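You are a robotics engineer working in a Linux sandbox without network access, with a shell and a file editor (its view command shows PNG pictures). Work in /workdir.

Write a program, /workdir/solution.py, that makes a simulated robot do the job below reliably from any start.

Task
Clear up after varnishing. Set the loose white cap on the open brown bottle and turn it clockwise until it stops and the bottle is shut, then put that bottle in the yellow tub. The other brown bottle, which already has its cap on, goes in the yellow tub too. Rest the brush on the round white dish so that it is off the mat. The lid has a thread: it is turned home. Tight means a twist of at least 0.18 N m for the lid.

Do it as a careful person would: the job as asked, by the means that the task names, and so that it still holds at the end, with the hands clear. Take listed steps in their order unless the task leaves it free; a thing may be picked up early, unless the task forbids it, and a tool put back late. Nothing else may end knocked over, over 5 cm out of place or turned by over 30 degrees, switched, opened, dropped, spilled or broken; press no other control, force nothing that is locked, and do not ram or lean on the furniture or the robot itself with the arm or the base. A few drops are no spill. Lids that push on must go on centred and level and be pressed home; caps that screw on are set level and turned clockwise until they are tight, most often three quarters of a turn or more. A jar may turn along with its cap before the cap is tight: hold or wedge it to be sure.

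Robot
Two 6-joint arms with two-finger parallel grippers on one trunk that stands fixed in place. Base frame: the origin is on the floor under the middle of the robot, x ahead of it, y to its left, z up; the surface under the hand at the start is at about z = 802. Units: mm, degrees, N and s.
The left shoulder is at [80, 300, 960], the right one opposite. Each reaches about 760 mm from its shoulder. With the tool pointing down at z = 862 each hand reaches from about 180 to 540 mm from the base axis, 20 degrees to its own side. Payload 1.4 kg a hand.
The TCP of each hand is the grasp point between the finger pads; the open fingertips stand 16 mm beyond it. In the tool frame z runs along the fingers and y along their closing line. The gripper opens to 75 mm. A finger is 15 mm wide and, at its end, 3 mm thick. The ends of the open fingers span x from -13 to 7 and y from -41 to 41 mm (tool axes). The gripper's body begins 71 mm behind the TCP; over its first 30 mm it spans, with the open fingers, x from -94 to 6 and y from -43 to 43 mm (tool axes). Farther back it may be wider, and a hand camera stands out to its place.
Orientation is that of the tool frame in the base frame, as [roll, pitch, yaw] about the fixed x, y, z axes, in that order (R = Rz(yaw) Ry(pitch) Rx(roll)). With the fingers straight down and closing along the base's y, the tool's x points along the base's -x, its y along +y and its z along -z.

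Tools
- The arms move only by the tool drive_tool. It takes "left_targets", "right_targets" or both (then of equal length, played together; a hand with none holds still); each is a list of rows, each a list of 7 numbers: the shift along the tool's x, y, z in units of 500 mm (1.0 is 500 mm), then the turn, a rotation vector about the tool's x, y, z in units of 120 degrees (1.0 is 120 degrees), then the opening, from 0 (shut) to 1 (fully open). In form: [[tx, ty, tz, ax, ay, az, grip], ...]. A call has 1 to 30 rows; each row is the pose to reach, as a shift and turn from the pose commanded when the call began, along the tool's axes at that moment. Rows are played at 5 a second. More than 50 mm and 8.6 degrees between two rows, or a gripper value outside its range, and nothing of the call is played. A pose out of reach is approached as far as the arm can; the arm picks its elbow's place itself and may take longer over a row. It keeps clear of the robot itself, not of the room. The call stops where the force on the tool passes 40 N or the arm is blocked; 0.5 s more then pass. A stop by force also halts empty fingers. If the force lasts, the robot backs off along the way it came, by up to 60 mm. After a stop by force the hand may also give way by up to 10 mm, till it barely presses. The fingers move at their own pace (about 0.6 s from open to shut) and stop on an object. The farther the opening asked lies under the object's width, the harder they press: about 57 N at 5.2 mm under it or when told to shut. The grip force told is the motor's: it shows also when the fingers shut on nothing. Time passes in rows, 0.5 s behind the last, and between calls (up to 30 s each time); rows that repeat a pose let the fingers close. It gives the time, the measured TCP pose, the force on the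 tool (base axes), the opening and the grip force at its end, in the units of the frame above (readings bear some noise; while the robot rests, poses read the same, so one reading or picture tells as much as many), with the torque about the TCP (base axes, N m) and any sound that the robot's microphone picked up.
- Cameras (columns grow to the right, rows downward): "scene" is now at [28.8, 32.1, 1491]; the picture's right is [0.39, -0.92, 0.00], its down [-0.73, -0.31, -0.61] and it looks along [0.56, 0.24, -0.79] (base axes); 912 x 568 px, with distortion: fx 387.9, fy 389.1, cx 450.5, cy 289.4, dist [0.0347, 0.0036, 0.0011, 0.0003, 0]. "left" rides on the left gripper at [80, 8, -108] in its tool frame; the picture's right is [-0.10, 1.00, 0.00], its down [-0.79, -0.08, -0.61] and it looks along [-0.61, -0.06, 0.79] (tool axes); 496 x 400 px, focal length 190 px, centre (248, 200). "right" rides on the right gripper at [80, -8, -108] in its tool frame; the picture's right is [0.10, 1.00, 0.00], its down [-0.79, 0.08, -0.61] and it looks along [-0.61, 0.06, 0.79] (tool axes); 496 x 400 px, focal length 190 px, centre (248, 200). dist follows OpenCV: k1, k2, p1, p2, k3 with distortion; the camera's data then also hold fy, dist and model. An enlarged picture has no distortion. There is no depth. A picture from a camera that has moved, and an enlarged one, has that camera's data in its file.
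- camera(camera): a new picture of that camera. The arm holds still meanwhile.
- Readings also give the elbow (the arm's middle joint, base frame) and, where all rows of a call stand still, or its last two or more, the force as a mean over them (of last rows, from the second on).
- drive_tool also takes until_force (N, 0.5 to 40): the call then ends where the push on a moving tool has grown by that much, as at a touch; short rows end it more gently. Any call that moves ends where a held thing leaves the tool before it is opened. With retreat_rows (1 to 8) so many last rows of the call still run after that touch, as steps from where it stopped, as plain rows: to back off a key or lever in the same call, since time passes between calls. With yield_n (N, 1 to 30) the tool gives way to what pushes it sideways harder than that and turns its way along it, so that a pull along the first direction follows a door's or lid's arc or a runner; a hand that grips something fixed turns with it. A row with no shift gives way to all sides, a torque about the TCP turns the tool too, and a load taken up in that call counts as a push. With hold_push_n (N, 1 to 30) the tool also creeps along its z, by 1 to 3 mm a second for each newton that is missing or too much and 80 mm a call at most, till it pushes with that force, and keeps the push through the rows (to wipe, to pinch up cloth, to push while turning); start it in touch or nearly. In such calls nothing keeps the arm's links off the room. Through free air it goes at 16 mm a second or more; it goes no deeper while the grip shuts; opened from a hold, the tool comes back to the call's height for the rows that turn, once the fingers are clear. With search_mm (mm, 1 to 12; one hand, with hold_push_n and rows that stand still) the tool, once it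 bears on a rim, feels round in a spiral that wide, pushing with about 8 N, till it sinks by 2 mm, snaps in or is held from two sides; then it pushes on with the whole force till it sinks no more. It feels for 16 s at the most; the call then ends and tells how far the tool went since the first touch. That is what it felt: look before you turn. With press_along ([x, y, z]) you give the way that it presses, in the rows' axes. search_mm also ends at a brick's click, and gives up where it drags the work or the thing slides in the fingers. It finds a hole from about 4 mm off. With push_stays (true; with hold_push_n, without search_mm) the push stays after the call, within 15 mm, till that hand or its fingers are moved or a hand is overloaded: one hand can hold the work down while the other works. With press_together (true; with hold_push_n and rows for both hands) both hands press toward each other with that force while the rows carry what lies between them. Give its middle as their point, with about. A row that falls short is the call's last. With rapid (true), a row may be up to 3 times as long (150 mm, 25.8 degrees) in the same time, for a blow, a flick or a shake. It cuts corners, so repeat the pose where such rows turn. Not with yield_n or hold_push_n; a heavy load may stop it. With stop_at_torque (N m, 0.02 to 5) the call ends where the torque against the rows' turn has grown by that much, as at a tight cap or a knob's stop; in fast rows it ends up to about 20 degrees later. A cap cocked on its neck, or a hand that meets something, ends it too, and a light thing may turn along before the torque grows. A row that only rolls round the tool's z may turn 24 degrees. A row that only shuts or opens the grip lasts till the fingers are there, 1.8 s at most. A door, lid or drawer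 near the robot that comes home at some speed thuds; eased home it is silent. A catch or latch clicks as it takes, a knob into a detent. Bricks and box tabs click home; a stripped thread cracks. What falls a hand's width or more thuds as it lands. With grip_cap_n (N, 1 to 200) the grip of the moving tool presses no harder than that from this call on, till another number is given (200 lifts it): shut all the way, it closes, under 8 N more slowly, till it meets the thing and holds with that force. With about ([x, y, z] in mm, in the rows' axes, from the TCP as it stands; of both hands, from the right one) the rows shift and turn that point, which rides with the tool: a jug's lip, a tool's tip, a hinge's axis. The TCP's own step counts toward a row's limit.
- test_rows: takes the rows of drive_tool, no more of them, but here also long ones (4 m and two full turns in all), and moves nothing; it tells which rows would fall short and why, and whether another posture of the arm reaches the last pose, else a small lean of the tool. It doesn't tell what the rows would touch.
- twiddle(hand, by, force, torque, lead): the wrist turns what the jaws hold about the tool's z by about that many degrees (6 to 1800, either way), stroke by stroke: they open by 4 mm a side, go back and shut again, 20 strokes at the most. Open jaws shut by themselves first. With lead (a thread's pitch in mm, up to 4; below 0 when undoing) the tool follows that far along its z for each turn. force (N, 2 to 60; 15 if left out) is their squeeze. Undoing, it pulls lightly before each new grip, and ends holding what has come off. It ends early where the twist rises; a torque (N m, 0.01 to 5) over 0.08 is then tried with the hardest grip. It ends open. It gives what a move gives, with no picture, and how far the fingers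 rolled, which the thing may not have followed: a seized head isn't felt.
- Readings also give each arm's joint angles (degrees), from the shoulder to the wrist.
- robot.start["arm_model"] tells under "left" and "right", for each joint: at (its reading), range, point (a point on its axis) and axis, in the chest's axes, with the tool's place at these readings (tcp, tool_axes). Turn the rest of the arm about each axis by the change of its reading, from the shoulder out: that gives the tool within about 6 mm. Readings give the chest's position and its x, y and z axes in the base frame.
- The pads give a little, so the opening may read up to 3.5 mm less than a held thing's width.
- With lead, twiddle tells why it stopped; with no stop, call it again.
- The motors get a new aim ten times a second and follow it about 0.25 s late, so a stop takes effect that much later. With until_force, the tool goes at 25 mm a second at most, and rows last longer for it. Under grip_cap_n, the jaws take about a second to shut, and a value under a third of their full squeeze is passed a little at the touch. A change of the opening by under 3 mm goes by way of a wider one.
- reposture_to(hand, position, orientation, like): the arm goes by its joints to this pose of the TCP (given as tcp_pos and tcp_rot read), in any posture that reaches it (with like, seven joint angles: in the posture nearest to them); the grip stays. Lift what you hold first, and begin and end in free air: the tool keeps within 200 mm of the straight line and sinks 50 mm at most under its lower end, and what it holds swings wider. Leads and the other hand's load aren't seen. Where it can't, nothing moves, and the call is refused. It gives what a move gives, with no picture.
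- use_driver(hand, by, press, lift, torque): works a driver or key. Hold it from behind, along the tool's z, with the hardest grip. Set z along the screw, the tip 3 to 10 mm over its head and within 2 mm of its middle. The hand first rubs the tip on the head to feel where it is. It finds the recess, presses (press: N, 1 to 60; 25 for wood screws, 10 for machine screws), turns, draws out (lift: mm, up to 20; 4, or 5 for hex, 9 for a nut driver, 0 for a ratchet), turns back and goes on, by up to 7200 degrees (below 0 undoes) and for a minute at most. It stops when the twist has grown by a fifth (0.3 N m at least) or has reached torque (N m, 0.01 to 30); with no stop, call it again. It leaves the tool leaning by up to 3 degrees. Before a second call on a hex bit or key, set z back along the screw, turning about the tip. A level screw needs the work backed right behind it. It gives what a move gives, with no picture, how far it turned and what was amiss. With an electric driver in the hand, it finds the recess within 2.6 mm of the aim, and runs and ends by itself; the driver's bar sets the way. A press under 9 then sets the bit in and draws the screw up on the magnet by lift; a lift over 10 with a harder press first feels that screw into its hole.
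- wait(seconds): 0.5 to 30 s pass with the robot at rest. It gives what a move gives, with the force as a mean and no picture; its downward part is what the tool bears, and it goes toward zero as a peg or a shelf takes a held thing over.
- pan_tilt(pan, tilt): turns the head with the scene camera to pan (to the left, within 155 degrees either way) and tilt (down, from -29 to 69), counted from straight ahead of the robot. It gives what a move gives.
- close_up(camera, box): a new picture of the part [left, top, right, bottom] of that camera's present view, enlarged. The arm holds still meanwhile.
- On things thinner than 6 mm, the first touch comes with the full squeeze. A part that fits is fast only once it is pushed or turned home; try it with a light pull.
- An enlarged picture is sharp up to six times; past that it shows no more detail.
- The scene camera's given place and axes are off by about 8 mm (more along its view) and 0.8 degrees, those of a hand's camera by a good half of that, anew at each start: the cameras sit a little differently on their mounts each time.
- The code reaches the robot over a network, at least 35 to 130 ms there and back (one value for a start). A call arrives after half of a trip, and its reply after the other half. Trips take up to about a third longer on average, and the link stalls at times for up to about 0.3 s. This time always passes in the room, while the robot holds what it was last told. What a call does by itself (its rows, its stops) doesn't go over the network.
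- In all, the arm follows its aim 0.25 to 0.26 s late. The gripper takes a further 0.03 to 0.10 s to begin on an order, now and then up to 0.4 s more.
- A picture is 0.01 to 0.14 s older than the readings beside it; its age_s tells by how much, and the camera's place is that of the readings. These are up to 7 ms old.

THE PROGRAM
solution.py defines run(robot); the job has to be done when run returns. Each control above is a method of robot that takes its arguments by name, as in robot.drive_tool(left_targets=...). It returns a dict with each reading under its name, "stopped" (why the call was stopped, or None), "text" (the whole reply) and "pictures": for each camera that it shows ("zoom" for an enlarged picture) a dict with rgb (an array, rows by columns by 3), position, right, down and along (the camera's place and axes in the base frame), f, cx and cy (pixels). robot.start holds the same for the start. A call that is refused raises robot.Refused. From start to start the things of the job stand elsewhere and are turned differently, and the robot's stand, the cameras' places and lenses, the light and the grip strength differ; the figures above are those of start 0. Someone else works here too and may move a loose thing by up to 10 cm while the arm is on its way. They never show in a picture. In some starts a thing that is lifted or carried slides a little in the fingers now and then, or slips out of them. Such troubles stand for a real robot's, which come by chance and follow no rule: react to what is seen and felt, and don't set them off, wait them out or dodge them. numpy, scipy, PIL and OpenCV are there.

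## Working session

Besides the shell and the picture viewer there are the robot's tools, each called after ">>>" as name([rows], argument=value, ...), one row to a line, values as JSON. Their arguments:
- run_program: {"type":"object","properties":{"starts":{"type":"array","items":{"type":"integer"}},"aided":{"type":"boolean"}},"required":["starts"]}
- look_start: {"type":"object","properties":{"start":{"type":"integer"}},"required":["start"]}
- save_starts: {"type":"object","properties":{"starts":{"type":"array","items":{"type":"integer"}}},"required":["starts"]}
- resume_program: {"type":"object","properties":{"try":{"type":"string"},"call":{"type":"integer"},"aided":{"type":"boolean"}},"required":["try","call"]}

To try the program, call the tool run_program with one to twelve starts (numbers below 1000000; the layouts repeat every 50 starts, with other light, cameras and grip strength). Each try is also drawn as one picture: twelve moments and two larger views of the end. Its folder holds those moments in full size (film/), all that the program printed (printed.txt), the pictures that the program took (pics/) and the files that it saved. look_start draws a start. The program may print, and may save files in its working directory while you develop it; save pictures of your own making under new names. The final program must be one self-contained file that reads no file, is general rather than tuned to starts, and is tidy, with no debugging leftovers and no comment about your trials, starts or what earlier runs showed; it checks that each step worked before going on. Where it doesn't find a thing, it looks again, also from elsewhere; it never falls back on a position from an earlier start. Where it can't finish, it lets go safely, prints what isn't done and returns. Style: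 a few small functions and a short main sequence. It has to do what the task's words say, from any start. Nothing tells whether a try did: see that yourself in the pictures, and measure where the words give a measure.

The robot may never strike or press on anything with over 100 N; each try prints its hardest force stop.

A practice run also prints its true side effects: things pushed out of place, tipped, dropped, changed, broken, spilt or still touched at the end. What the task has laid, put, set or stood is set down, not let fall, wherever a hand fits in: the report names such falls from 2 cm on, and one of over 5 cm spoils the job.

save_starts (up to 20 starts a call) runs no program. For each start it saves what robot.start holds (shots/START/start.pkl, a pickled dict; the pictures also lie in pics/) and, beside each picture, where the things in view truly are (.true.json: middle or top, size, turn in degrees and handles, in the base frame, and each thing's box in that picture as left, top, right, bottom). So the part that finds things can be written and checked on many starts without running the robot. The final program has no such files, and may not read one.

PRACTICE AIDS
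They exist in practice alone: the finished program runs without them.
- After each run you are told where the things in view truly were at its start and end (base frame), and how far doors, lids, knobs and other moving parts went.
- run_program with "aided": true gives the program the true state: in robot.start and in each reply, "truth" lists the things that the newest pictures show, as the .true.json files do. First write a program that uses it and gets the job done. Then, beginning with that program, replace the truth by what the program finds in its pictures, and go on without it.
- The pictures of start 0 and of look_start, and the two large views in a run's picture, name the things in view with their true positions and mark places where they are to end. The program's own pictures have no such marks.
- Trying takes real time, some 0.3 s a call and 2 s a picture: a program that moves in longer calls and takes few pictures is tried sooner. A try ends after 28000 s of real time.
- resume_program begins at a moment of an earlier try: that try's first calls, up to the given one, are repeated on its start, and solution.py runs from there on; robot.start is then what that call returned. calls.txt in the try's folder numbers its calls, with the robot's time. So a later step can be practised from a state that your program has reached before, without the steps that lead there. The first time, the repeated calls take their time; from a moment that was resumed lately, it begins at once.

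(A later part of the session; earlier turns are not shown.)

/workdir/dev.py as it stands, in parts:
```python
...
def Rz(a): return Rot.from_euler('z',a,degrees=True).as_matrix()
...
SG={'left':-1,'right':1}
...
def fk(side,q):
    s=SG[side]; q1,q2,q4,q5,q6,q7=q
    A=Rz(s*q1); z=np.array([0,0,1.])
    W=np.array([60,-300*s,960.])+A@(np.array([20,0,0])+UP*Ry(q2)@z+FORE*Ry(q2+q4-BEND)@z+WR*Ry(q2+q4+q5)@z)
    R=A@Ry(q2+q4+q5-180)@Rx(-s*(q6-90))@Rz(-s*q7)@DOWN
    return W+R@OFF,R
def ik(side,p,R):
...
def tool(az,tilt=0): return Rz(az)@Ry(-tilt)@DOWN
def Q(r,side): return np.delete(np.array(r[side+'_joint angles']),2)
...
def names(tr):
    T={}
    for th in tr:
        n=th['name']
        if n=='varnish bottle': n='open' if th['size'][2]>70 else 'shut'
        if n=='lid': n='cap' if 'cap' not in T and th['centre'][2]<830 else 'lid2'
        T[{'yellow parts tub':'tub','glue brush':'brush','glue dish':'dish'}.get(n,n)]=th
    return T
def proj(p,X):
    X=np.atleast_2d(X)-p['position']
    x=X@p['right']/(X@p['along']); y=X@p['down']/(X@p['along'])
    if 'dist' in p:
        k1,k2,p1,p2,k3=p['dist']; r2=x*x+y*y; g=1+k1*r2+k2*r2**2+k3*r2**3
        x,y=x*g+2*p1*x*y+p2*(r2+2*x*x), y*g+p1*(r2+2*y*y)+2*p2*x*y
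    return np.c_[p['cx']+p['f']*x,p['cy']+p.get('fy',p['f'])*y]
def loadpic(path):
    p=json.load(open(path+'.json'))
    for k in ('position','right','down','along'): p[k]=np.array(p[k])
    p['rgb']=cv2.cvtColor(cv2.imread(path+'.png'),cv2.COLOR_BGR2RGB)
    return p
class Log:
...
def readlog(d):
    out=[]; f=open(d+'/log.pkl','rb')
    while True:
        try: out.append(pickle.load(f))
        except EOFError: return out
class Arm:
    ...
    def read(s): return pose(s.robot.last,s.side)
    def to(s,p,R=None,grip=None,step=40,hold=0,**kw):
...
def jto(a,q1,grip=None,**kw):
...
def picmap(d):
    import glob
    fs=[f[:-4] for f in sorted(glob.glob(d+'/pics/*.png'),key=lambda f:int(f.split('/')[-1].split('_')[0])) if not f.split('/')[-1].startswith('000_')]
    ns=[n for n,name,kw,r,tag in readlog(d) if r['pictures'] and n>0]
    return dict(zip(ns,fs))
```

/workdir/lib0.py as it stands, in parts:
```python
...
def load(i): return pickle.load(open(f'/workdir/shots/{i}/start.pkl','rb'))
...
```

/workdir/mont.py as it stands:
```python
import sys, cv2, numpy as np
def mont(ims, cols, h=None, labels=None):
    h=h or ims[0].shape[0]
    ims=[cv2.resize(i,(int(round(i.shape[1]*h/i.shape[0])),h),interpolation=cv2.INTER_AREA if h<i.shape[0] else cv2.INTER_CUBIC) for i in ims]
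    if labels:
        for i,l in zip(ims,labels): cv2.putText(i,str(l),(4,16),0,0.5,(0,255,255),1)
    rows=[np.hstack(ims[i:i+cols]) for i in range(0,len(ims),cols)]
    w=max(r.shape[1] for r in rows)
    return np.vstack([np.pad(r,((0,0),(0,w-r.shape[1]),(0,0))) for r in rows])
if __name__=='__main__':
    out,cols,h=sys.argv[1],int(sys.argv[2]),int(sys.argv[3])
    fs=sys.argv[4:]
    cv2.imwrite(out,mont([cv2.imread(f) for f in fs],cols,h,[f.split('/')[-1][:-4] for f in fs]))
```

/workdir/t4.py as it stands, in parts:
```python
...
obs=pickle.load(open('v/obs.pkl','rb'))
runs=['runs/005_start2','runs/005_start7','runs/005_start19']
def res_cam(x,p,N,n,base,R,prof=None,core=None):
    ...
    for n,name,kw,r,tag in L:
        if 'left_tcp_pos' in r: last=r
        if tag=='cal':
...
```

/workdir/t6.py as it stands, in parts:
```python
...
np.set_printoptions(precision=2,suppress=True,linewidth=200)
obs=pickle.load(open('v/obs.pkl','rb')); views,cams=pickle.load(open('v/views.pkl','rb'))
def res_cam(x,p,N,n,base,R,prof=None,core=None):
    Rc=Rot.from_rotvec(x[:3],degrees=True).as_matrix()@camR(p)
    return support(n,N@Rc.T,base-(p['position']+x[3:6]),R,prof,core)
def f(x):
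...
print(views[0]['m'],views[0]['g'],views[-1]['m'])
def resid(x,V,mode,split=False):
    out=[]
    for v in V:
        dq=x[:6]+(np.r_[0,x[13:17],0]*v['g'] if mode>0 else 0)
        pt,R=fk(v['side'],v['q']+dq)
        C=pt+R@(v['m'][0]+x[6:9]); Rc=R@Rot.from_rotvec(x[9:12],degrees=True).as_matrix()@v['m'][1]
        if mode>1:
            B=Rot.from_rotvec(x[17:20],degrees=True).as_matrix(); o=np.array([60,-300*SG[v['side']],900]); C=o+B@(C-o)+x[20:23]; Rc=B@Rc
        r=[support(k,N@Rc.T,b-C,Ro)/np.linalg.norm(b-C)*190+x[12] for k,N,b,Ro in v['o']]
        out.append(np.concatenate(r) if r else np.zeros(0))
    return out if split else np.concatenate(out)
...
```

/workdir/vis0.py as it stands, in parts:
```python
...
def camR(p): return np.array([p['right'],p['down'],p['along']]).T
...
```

```bash
cd /workdir; cat > t7.py <<'E'
exec(open('t6.py').read().split("def resid")[0].replace("print(","(lambda *a:0)("))
# last motion direction
for ri,d in enumerate(['runs/005_start2','runs/005_start7','runs/005_start19']):
    L=readlog(d); prev={}
    for v in views:
        if v['run']!=ri: continue
        rs=[r for n,name,kw,r,tag in L if n<v['n'] and 'left_tcp_pos' in r]
        q=Q(rs[-1],v['side']); 
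        for r in rs[::-1]:
            if np.abs(Q(r,v['side'])-q).max()>1: break
        v['dir']=np.tanh((q-Q(r,v['side']))/1.0)
V0=[]
for v in views:
    p=v['p']
    if len(v['o'])<4: continue
    def f(x):
        return np.concatenate([res_cam(x,p,N,k,b,R)/np.linalg.norm(b-p['position'])*190 for k,N,b,R in v['o']]+[x[3:6]/30])
    s=least_squares(f,np.zeros(6),loss='soft_l1',f_scale=0.5); s=least_squares(f,s.x,loss='cauchy',f_scale=0.3)
    v['C']=p['position']+s.x[3:]; v['Rc']=Rot.from_rotvec(s.x[:3],degrees=True).as_matrix()@camR(p); v['W']=np.linalg.cholesky(s.jac.T@s.jac).T; V0.append(v)
def model(x,v,mode):
    dq=x[:6]+np.r_[0,x[12:17]]*v['g']+(x[17:23]*v['dir'] if mode&1 else 0)+(np.r_[0,0,0,x[23:26]]*np.tanh(v['g']/0.03) if mode&2 else 0)
    pt,R=fk(v['side'],v['q']+dq)
    C=pt+R@(v['m'][0]+x[6:9]); Rc=R@Rot.from_rotvec(x[9:12],degrees=True).as_matrix()@v['m'][1]
    return np.r_[Rot.from_matrix(v['Rc']@Rc.T).as_rotvec(degrees=True),v['C']-C],R,pt-C
sig=np.r_[[2]*6,[3]*3,[.3]*3,[.3,.3,1,1,1],[1]*6,[1]*3]
for run in range(3):
  for side in ('right',):
    V=[v for v in V0 if v['run']==run and v['side']==side]
    for mode in (0,1,2,3):
        f=lambda x:np.r_[np.concatenate([v['W']@model(x,v,mode)[0] for v in V])/2,x/sig]
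        s=least_squares(f,np.zeros(26),loss='soft_l1',max_nfev=25); x=s.x
        E=[model(x,v,mode) for v in V]
        rot=np.array([R.T@e[:3] for e,R,d in E]); tc=np.array([R.T@(e[3:]+np.cross(np.radians(e[:3]),d)) for e,R,d in E])
        print(run,side,mode,len(V),'cost %.0f'%s.cost,'rot',1.48*np.median(abs(rot),0),'tcp',1.48*np.median(abs(tc),0),'dq',x[:6],'cam',x[6:9],'\n      g',x[12:17],'dir',x[17:23],'sg',x[23:])
E
time python3 t7.py
```

```text
0 right 0 28 cost 30 rot [0.24 0.19 0.15] tcp [0.85 1.23 0.96] dq [-0.38  1.87 -2.73  2.44 -0.08 -3.7 ] cam [-0.76  1.71 -0.4 ] 
      g [-0.05  0.21  0.63 -0.15  0.  ] dir [0. 0. 0. 0. 0. 0.] sg [0. 0. 0.]
0 right 1 28 cost 22 rot [0.2  0.21 0.15] tcp [0.71 0.88 0.82] dq [-0.4   1.93 -2.12  2.46 -0.1  -3.72] cam [-0.01  2.18 -0.51] 
      g [-0.04  0.05  0.81 -0.28 -0.  ] dir [-0.12 -0.05  0.02 -0.01 -0.05 -0.13] sg [0. 0. 0.]
0 right 2 28 cost 28 rot [0.21 0.19 0.14] tcp [0.73 1.14 1.21] dq [-0.4   1.75 -2.21  2.02 -0.07 -3.72] cam [-1.03  1.77  0.02] 
      g [-0.04  0.12  0.88 -0.47 -0.  ] dir [ 0. -0. -0.  0. -0.  0.] sg [0.38 0.14 0.  ]
0 right 3 28 cost 20 rot [0.21 0.2  0.15] tcp [0.71 0.84 0.86] dq [-0.41  1.84 -1.77  2.04 -0.09 -3.74] cam [-0.27  2.22 -0.29] 
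      g [-0.04 -0.01  1.01 -0.65  0.  ] dir [-0.12 -0.05  0.02 -0.01 -0.08 -0.13] sg [0.38 0.13 0.  ]
1 right 0 11 cost 68 rot [0.21 0.4  0.23] tcp [1.58 1.65 2.03] dq [-0.35  2.7  -1.04  3.11  2.77  2.  ] cam [-5.77  0.14  0.37] 
      g [-0.07 -0.08  0.79  0.04  0.  ] dir [0. 0. 0. 0. 0. 0.] sg [0. 0. 0.]
1 right 1 11 cost 59 rot [0.27 0.46 0.21] tcp [0.83 1.77 2.54] dq [-0.36  2.08 -1.61  3.2   2.76  1.99] cam [-5.89  0.22 -0.17] 
      g [ 0.03 -0.01  0.97 -0.39 -0.  ] dir [-0.16 -0.13  0.11  0.11 -0.49 -0.18] sg [0. 0. 0.]
1 right 2 11 cost 68 rot [0.23 0.41 0.3 ] tcp [1.67 1.72 2.03] dq [-0.33  2.74 -1.1   2.57  2.75  2.01] cam [-5.52 -0.11 -0.2 ] 
      g [-0.08 -0.06  0.66  0.2  -0.  ] dir [-0.  0.  0.  0.  0.  0.] sg [ 0.42 -0.18  0.  ]
1 right 3 11 cost 59 rot [0.27 0.46 0.21] tcp [0.84 1.78 2.54] dq [-0.36  2.08 -1.62  2.75  2.76  1.99] cam [-5.89  0.22 -0.16] 
      g [ 0.03 -0.01  0.97 -0.38 -0.  ] dir [-0.16 -0.13  0.11  0.1  -0.49 -0.18] sg [ 0.46 -0.01  0.  ]
2 right 0 25 cost 16 rot [0.29 0.13 0.11] tcp [0.67 1.03 0.41] dq [ 0.18 -0.92 -0.24 -0.56  0.71 -0.51] cam [ 1.87  1.7  -1.43] 
      g [0.06 0.16 0.44 0.98 0.  ] dir [0. 0. 0. 0. 0. 0.] sg [0. 0. 0.]
2 right 1 25 cost 9 rot [0.25 0.14 0.15] tcp [0.57 1.07 0.49] dq [ 0.19 -0.74  0.04 -0.53  0.7  -0.51] cam [ 2.58  1.93 -2.03] 
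      g [ 0.05  0.07  0.41  0.82 -0.  ] dir [-0.12 -0.04 -0.   -0.02 -0.03 -0.03] sg [0. 0. 0.]
2 right 2 25 cost 16 rot [0.25 0.12 0.13] tcp [0.66 0.87 0.38] dq [ 0.18 -0.97  0.06 -0.47  0.72 -0.51] cam [ 1.73  1.72 -1.23] 
      g [ 0.06  0.11  0.57  0.73 -0.  ] dir [-0. -0. -0. -0.  0.  0.] sg [-0.11  0.1   0.  ]
2 right 3 25 cost 8 rot [0.23 0.18 0.13] tcp [0.59 0.88 0.46] dq [ 0.2  -0.76  0.3  -0.44  0.71 -0.51] cam [ 2.48  1.96 -1.88] 
      g [ 0.06  0.02  0.56  0.56 -0.  ] dir [-0.13 -0.04 -0.   -0.02 -0.06 -0.03] sg [-0.11  0.09  0.  ]
real	0m26.001s
user	0m26.060s
sys	0m0.080s
```

```bash
cd /workdir
cat > solution.py <<'E'
import sys; sys.path.insert(0,'/workdir')
from dev import *
def run(robot):
    robot=Log(robot)
    for side in ('right','left'):
        s=SG[side]
        a=Arm(robot,side)
        a.to(a.cmd[0]+[0,0,70])
        for tilt,az in ((85,15),):
            jto(a,ik(side,np.array([480,-230*s,1150.]),tool(az*s,tilt))[0])
            robot.tag='wall'; robot.camera(camera=side); robot.close_up(camera=side,box=[168,135,328,264]); robot.tag=None
    robot.pan_tilt(pan=0,tilt=52); robot.camera(camera='scene')
E
```

```text
(no output)
```

>>> run_program(starts=[2,7,19,14,34,20])

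```text
start 2: the program ran to its end; ended at 10 s after 10 calls; force stops 0; side effects: none; picture: runs/006_start2/film.png
truly, at the start (base frame, mm): varnish bottle middle [457.0, -110.0, 839.0], turned -72.0 degrees; yellow parts tub middle [728.0, 36.0, 829.0], turned 86.0 degrees; varnish bottle middle [460.0, 86.0, 835.0], turned -90.0 degrees; glue brush middle [437.0, 229.0, 808.0], turned -69.0 degrees; glue dish middle [624.0, 237.0, 816.0], turned -108.0 degrees; lid middle [460.0, 86.0, 867.0], turned -90.0 degrees; lid middle [580.0, -154.0, 807.0], turned -90.0 degrees; long spacer block middle [620.0, -486.0, 825.0], turned -90.0 degrees; taped riser block middle [652.0, 612.0, 881.0], turned -90.0 degrees
truly, at the end (base frame, mm): varnish bottle middle [457.0, -110.0, 839.0], turned -72.0 degrees; yellow parts tub middle [728.0, 36.0, 829.0], turned 86.0 degrees; varnish bottle middle [460.0, 86.0, 835.0], turned -90.0 degrees; glue brush middle [437.0, 229.0, 808.0], turned -69.0 degrees; glue dish middle [624.0, 237.0, 816.0], turned -108.0 degrees; lid middle [460.0, 86.0, 867.0], turned -90.0 degrees; lid middle [580.0, -154.0, 807.0], turned -90.0 degrees; long spacer block middle [620.0, -486.0, 825.0], turned -90.0 degrees

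start 7: the program ran to its end; ended at 9 s after 10 calls; force stops 0; side effects: none; picture: runs/006_start7/film.png
truly, at the start (base frame, mm): varnish bottle middle [448.0, -33.0, 839.0], turned 72.0 degrees; yellow parts tub middle [657.0, 57.0, 829.0], turned 9.0 degrees; varnish bottle middle [449.0, 30.0, 835.0], turned -90.0 degrees; glue brush middle [355.0, 203.0, 808.0], turned -111.0 degrees; glue dish middle [697.0, 232.0, 816.0], turned -149.0 degrees; lid middle [569.0, -210.0, 807.0], turned -90.0 degrees; long spacer block middle [570.0, -486.0, 825.0], turned -90.0 degrees; lid middle [449.0, 30.0, 867.0], turned -90.0 degrees; taped riser block middle [602.0, 612.0, 881.0], turned -90.0 degrees; short stop block middle [585.0, 688.0, 980.0], turned -110.0 degrees
truly, at the end (base frame, mm): varnish bottle middle [448.0, -33.0, 839.0], turned 72.0 degrees; yellow parts tub middle [657.0, 57.0, 829.0], turned 9.0 degrees; varnish bottle middle [449.0, 30.0, 835.0], turned -90.0 degrees; glue brush middle [355.0, 203.0, 808.0], turned -111.0 degrees; glue dish middle [697.0, 232.0, 816.0], turned -149.0 degrees; lid middle [569.0, -210.0, 807.0], turned -90.0 degrees; lid middle [449.0, 30.0, 867.0], turned -90.0 degrees; long spacer block middle [570.0, -486.0, 825.0], turned -90.0 degrees

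start 19: the program ran to its end; ended at 9 s after 10 calls; force stops 0; side effects: none; picture: runs/006_start19/film.png
truly, at the start (base frame, mm): varnish bottle middle [457.0, -78.0, 839.0], turned 8.0 degrees; yellow parts tub middle [730.0, 20.0, 829.0], turned 125.0 degrees; varnish bottle middle [467.0, 80.0, 835.0], turned -90.0 degrees; glue brush middle [410.0, 225.0, 808.0], turned -162.0 degrees; glue dish middle [678.0, 275.0, 816.0], turned 89.0 degrees; long spacer block middle [520.0, -436.0, 825.0], turned -90.0 degrees; lid middle [467.0, 80.0, 867.0], turned -90.0 degrees; lid middle [587.0, -160.0, 807.0], turned -90.0 degrees; taped riser block middle [552.0, 662.0, 881.0], turned -90.0 degrees
truly, at the end (base frame, mm): varnish bottle middle [457.0, -78.0, 839.0], turned 8.0 degrees; yellow parts tub middle [730.0, 20.0, 829.0], turned 125.0 degrees; varnish bottle middle [467.0, 80.0, 835.0], turned -90.0 degrees; glue brush middle [410.0, 225.0, 808.0], turned -162.0 degrees; glue dish middle [678.0, 275.0, 816.0], turned 89.0 degrees; lid middle [467.0, 80.0, 867.0], turned -90.0 degrees; lid middle [587.0, -160.0, 807.0], turned -90.0 degrees; long spacer block middle [520.0, -436.0, 825.0], turned -90.0 degrees

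start 14: the program ran to its end; ended at 8 s after 10 calls; force stops 0; side effects: none; picture: runs/006_start14/film.png
truly, at the start (base frame, mm): varnish bottle middle [471.0, -218.0, 839.0], turned 118.0 degrees; yellow parts tub middle [725.0, -19.0, 829.0], turned -91.0 degrees; varnish bottle middle [460.0, 0.0, 835.0], turned -90.0 degrees; glue brush middle [389.0, 169.0, 808.0], turned 171.0 degrees; glue dish middle [573.0, 347.0, 816.0], turned 164.0 degrees; lid middle [460.0, 0.0, 867.0], turned -90.0 degrees; long spacer block middle [620.0, -336.0, 825.0], turned -90.0 degrees; lid middle [580.0, -240.0, 807.0], turned -90.0 degrees
truly, at the end (base frame, mm): varnish bottle middle [471.0, -218.0, 839.0], turned 118.0 degrees; yellow parts tub middle [725.0, -19.0, 829.0], turned -91.0 degrees; varnish bottle middle [460.0, 0.0, 835.0], turned -90.0 degrees; glue brush middle [389.0, 169.0, 808.0], turned 171.0 degrees; glue dish middle [573.0, 347.0, 816.0], turned 164.0 degrees; long spacer block middle [620.0, -336.0, 825.0], turned -90.0 degrees; lid middle [460.0, 0.0, 867.0], turned -90.0 degrees; lid middle [580.0, -240.0, 807.0], turned -90.0 degrees

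start 34: the program ran to its end; ended at 9 s after 10 calls; force stops 0; side effects: none; picture: runs/006_start34/film.png
truly, at the start (base frame, mm): varnish bottle middle [279.0, -135.0, 839.0], turned 83.0 degrees; yellow parts tub middle [610.0, -25.0, 829.0], turned -99.0 degrees; varnish bottle middle [360.0, 2.0, 835.0], turned -90.0 degrees; glue brush middle [430.0, 148.0, 808.0], turned 0.0 degrees; glue dish middle [610.0, 241.0, 816.0], turned -174.0 degrees; lid middle [480.0, -238.0, 807.0], turned -90.0 degrees; taped riser block middle [552.0, 462.0, 881.0], turned -90.0 degrees; lid middle [360.0, 2.0, 867.0], turned -90.0 degrees; short stop block middle [535.0, 538.0, 980.0], turned -110.0 degrees; long spacer block middle [520.0, -636.0, 825.0], turned -90.0 degrees
truly, at the end (base frame, mm): varnish bottle middle [279.0, -135.0, 839.0], turned 83.0 degrees; yellow parts tub middle [610.0, -25.0, 829.0], turned -99.0 degrees; varnish bottle middle [360.0, 2.0, 835.0], turned -90.0 degrees; glue brush middle [430.0, 148.0, 808.0], turned 0.0 degrees; glue dish middle [610.0, 241.0, 816.0], turned -174.0 degrees; lid middle [480.0, -238.0, 807.0], turned -90.0 degrees; taped riser block middle [552.0, 462.0, 881.0], turned -90.0 degrees; lid middle [360.0, 2.0, 867.0], turned -90.0 degrees; long stop block middle [872.0, 242.0, 979.0], turned -76.0 degrees

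start 20: the program ran to its end; ended at 9 s after 10 calls; force stops 0; side effects: none; picture: runs/006_start20/film.png
truly, at the start (base frame, mm): varnish bottle middle [476.0, -404.0, 839.0], turned -83.0 degrees; yellow parts tub middle [698.0, -150.0, 829.0], turned 113.0 degrees; varnish bottle middle [460.0, -127.0, 835.0], turned -90.0 degrees; glue brush middle [446.0, 26.0, 808.0], turned -61.0 degrees; glue dish middle [561.0, 209.0, 816.0], turned -14.0 degrees; taped riser block middle [652.0, 562.0, 881.0], turned -90.0 degrees; long spacer block middle [620.0, -536.0, 825.0], turned -90.0 degrees; short stop block middle [635.0, 638.0, 980.0], turned -110.0 degrees; lid middle [580.0, -367.0, 807.0], turned -90.0 degrees; lid middle [460.0, -127.0, 867.0], turned -90.0 degrees
truly, at the end (base frame, mm): varnish bottle middle [476.0, -404.0, 839.0], turned -83.0 degrees; yellow parts tub middle [698.0, -150.0, 829.0], turned 113.0 degrees; varnish bottle middle [460.0, -127.0, 835.0], turned -90.0 degrees; glue brush middle [446.0, 26.0, 808.0], turned -61.0 degrees; glue dish middle [561.0, 209.0, 816.0], turned -14.0 degrees; long spacer block middle [620.0, -536.0, 825.0], turned -90.0 degrees; lid middle [580.0, -367.0, 807.0], turned -90.0 degrees
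```

```bash
cd /workdir; python3 mont.py v/m.png 6 230 $(for s in 2 14 34 20; do ls runs/006_start$s/pics/*.png | grep -v '/000_' | grep -v scene; done | head -12);  python3 mont.py v/m2.png 2 450 runs/006_start14/pics/*scene.png runs/006_start34/pics/*scene.png
```

```text
(no output)
```

View /workdir/v/m.png

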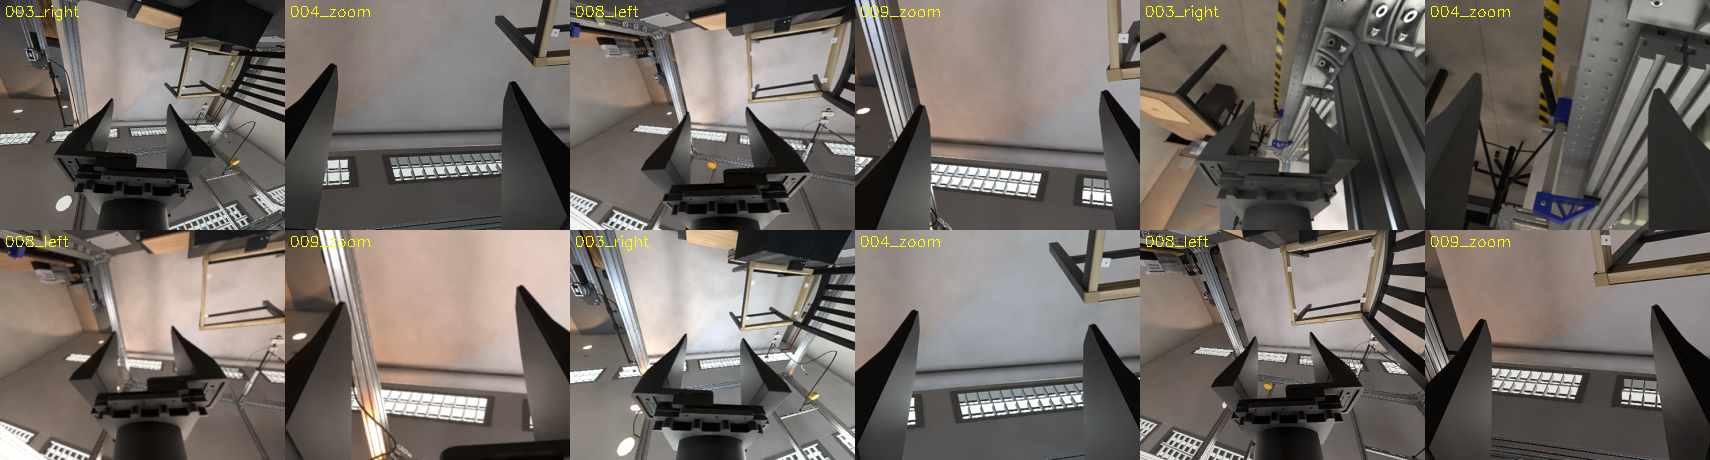

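View /workdir/v/m2.png

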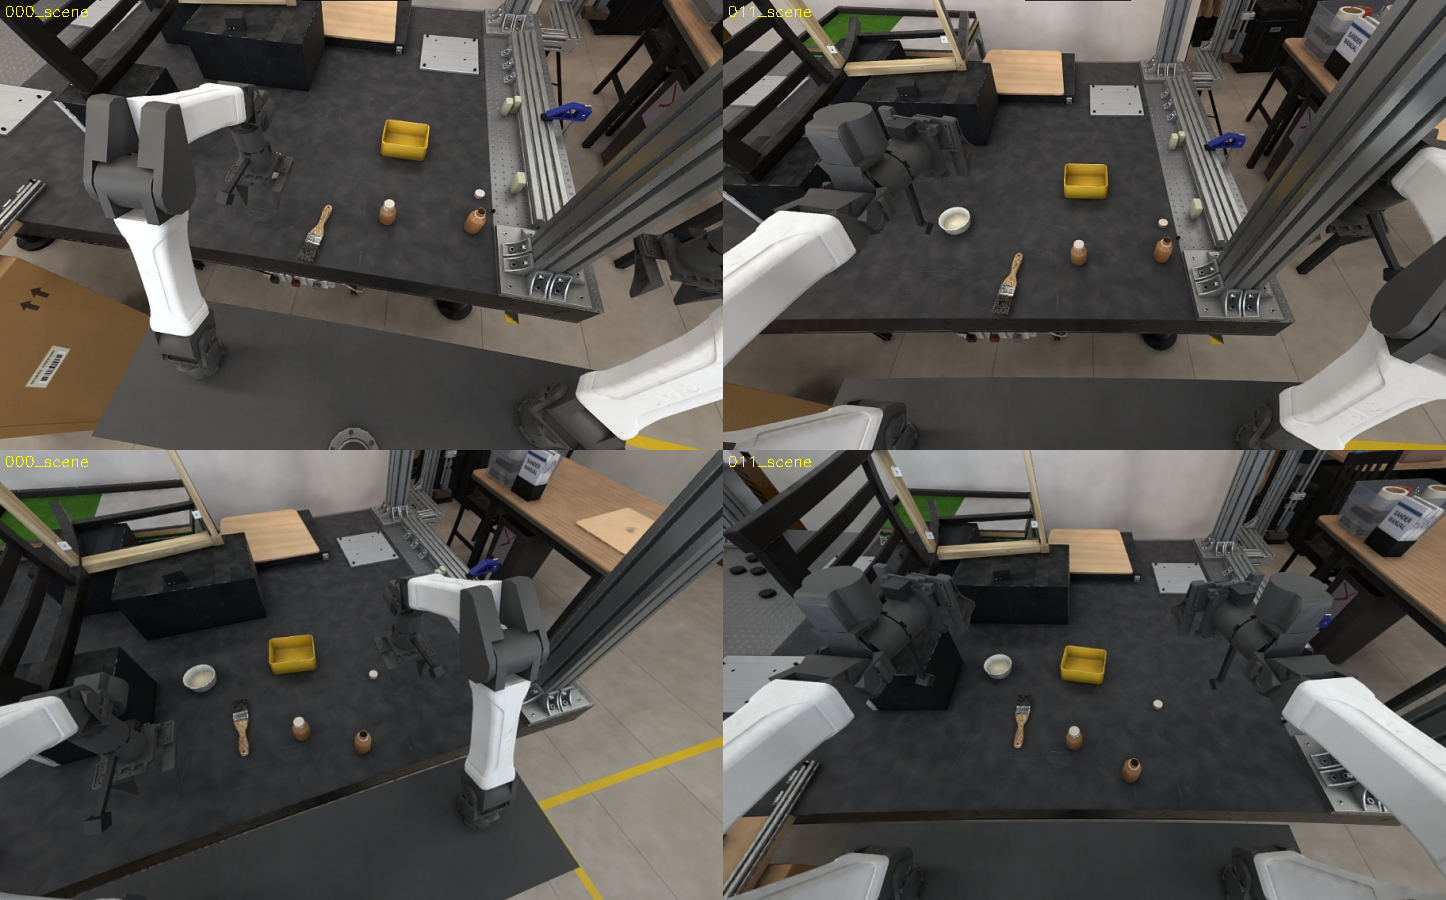

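```bash
cd /workdir
cat > t8.py <<'E'
from vis0 import *
from mont import mont
import glob
views,cams=pickle.load(open('v/views.pkl','rb'))
ims=[]
for ri,d in enumerate(['runs/005_start2','runs/005_start7']):
    L=readlog(d); PM=picmap(d); T=names(L[0][3]['truth'])
    n=[l[0] for l in L if l[4]=='brush'][0]; p=loadpic(PM[n]); E=Rot.from_rotvec(cams[ri][:3],degrees=True).as_matrix()
    for k in ('right','down','along'): p[k]=E@p[k]
    p['position']=p['position']+cams[ri][3:]
    u,v=np.meshgrid(np.arange(-95,95,.2),np.arange(-28,28,.2)); X=np.c_[u.ravel(),-v.ravel(),0*u.ravel()]@Rz(T['brush']['yaw']).T+[*T['brush']['centre'][:2],810]
    m=proj(p,X).reshape(*u.shape,2).astype(np.float32)-0.5; im=cv2.remap(p['rgb'][...,::-1].copy(),m[...,0],m[...,1],1)
    for x in range(-90,91,10): cv2.line(im,((x+95)*5,0),((x+95)*5,12),(0,255,0)); cv2.putText(im,str(x),((x+95)*5-10,25),0,.35,(0,255,0))
    for y in range(-20,21,10): cv2.line(im,(0,(y+28)*5),(15,(y+28)*5),(0,255,0))
    ims.append(im)
a=np.vstack(ims); ims=[]
for s in (14,34):
    p=loadpic(sorted(glob.glob(f'runs/006_start{s}/pics/*scene.png'))[-1][:-4])
    y,x=np.meshgrid(np.arange(700,-700,-2.5),np.arange(950,150,-2.5)); X=np.c_[x.ravel(),y.ravel(),801+0*x.ravel()]
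    m=proj(p,X).reshape(*x.shape,2).astype(np.float32)-.5; im=cv2.remap(p['rgb'][...,::-1].copy(),m[...,0],m[...,1],1); im=cv2.convertScaleAbs(im,alpha=1.5)
    for k in range(200,950,100): cv2.putText(im,'-'+str(k),(0,int((950-k)/2.5)+4),0,.35,(0,255,0))
    for k in range(-600,700,100): cv2.putText(im,'|'+str(k),(int((700-k)/2.5)-1,315),0,.35,(0,255,0))
    ims.append(im)
b=np.vstack(ims); cv2.imwrite('v/m.png',np.hstack([np.pad(a,((0,b.shape[0]-a.shape[0]),(0,0),(0,0))),b]))
E
python3 t8.py; python3 -c "
from dev import *
for l in readlog('runs/006_start14')[:4]: print(l[1],l[3].get('stopped'),l[3].get('right_tcp_pos'),l[3].get('right_tcp_rot'),l[3].get('right_wrist_force'),l[3].get('right_joint angles'))
for s in (20,21,26,34,39): r=pickle.load(open(f'shots/{s}/start.pkl','rb')); print(s,r['right_tcp_pos'],r['right_tcp_rot'],r['left_tcp_pos'],r['left_tcp_rot'])"
```

```text
start None [317.4, -542.6, 891.7] [-179.5, 0.3, 179.5] [0.1, 0.5, 0.0] [-38.8, 27.1, 0.0, 91.0, 61.3, 90.2, -38.3]
drive_tool None [316.7, -541.9, 955.6] [179.9, -0.5, 179.4] [0.9, -0.6, -1.4] [-38.7, 26.1, 0.0, 78.1, 76.3, 90.3, -38.1]
drive_tool stopped in row 5 (right hand): the arm was blocked (forearm on something outside); the commanded pose is now the measured one [399.5, -497.5, 978.0] [-171.1, 19.3, -177.1] [2.6, -2.3, 1.8] [-27.9, 15.3, 0.0, 88.0, 55.6, 88.0, -28.9]
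camera None None None None None
20 [242.5, -596.1, 887.6] [179.6, -0.1, 179.9] [394.1, 300.3, 888.8] [-179.5, -0.7, 179.9]
21 [307.5, -302.2, 884.7] [-179.6, 0.5, -180.0] [397.1, 299.6, 885.6] [179.7, 0.0, 179.4]
26 [242.0, -605.6, 891.0] [-178.8, 0.4, 179.6] [398.2, 297.4, 885.9] [-179.5, 0.3, 179.4]
34 [397.7, -299.9, 884.5] [-179.7, 0.1, -179.4] [305.2, 301.8, 884.9] [179.7, 0.0, 179.9]
39 [397.9, -299.7, 884.3] [-179.7, 0.2, -179.5] [302.3, 298.0, 892.7] [-179.7, -0.8, 179.6]
```

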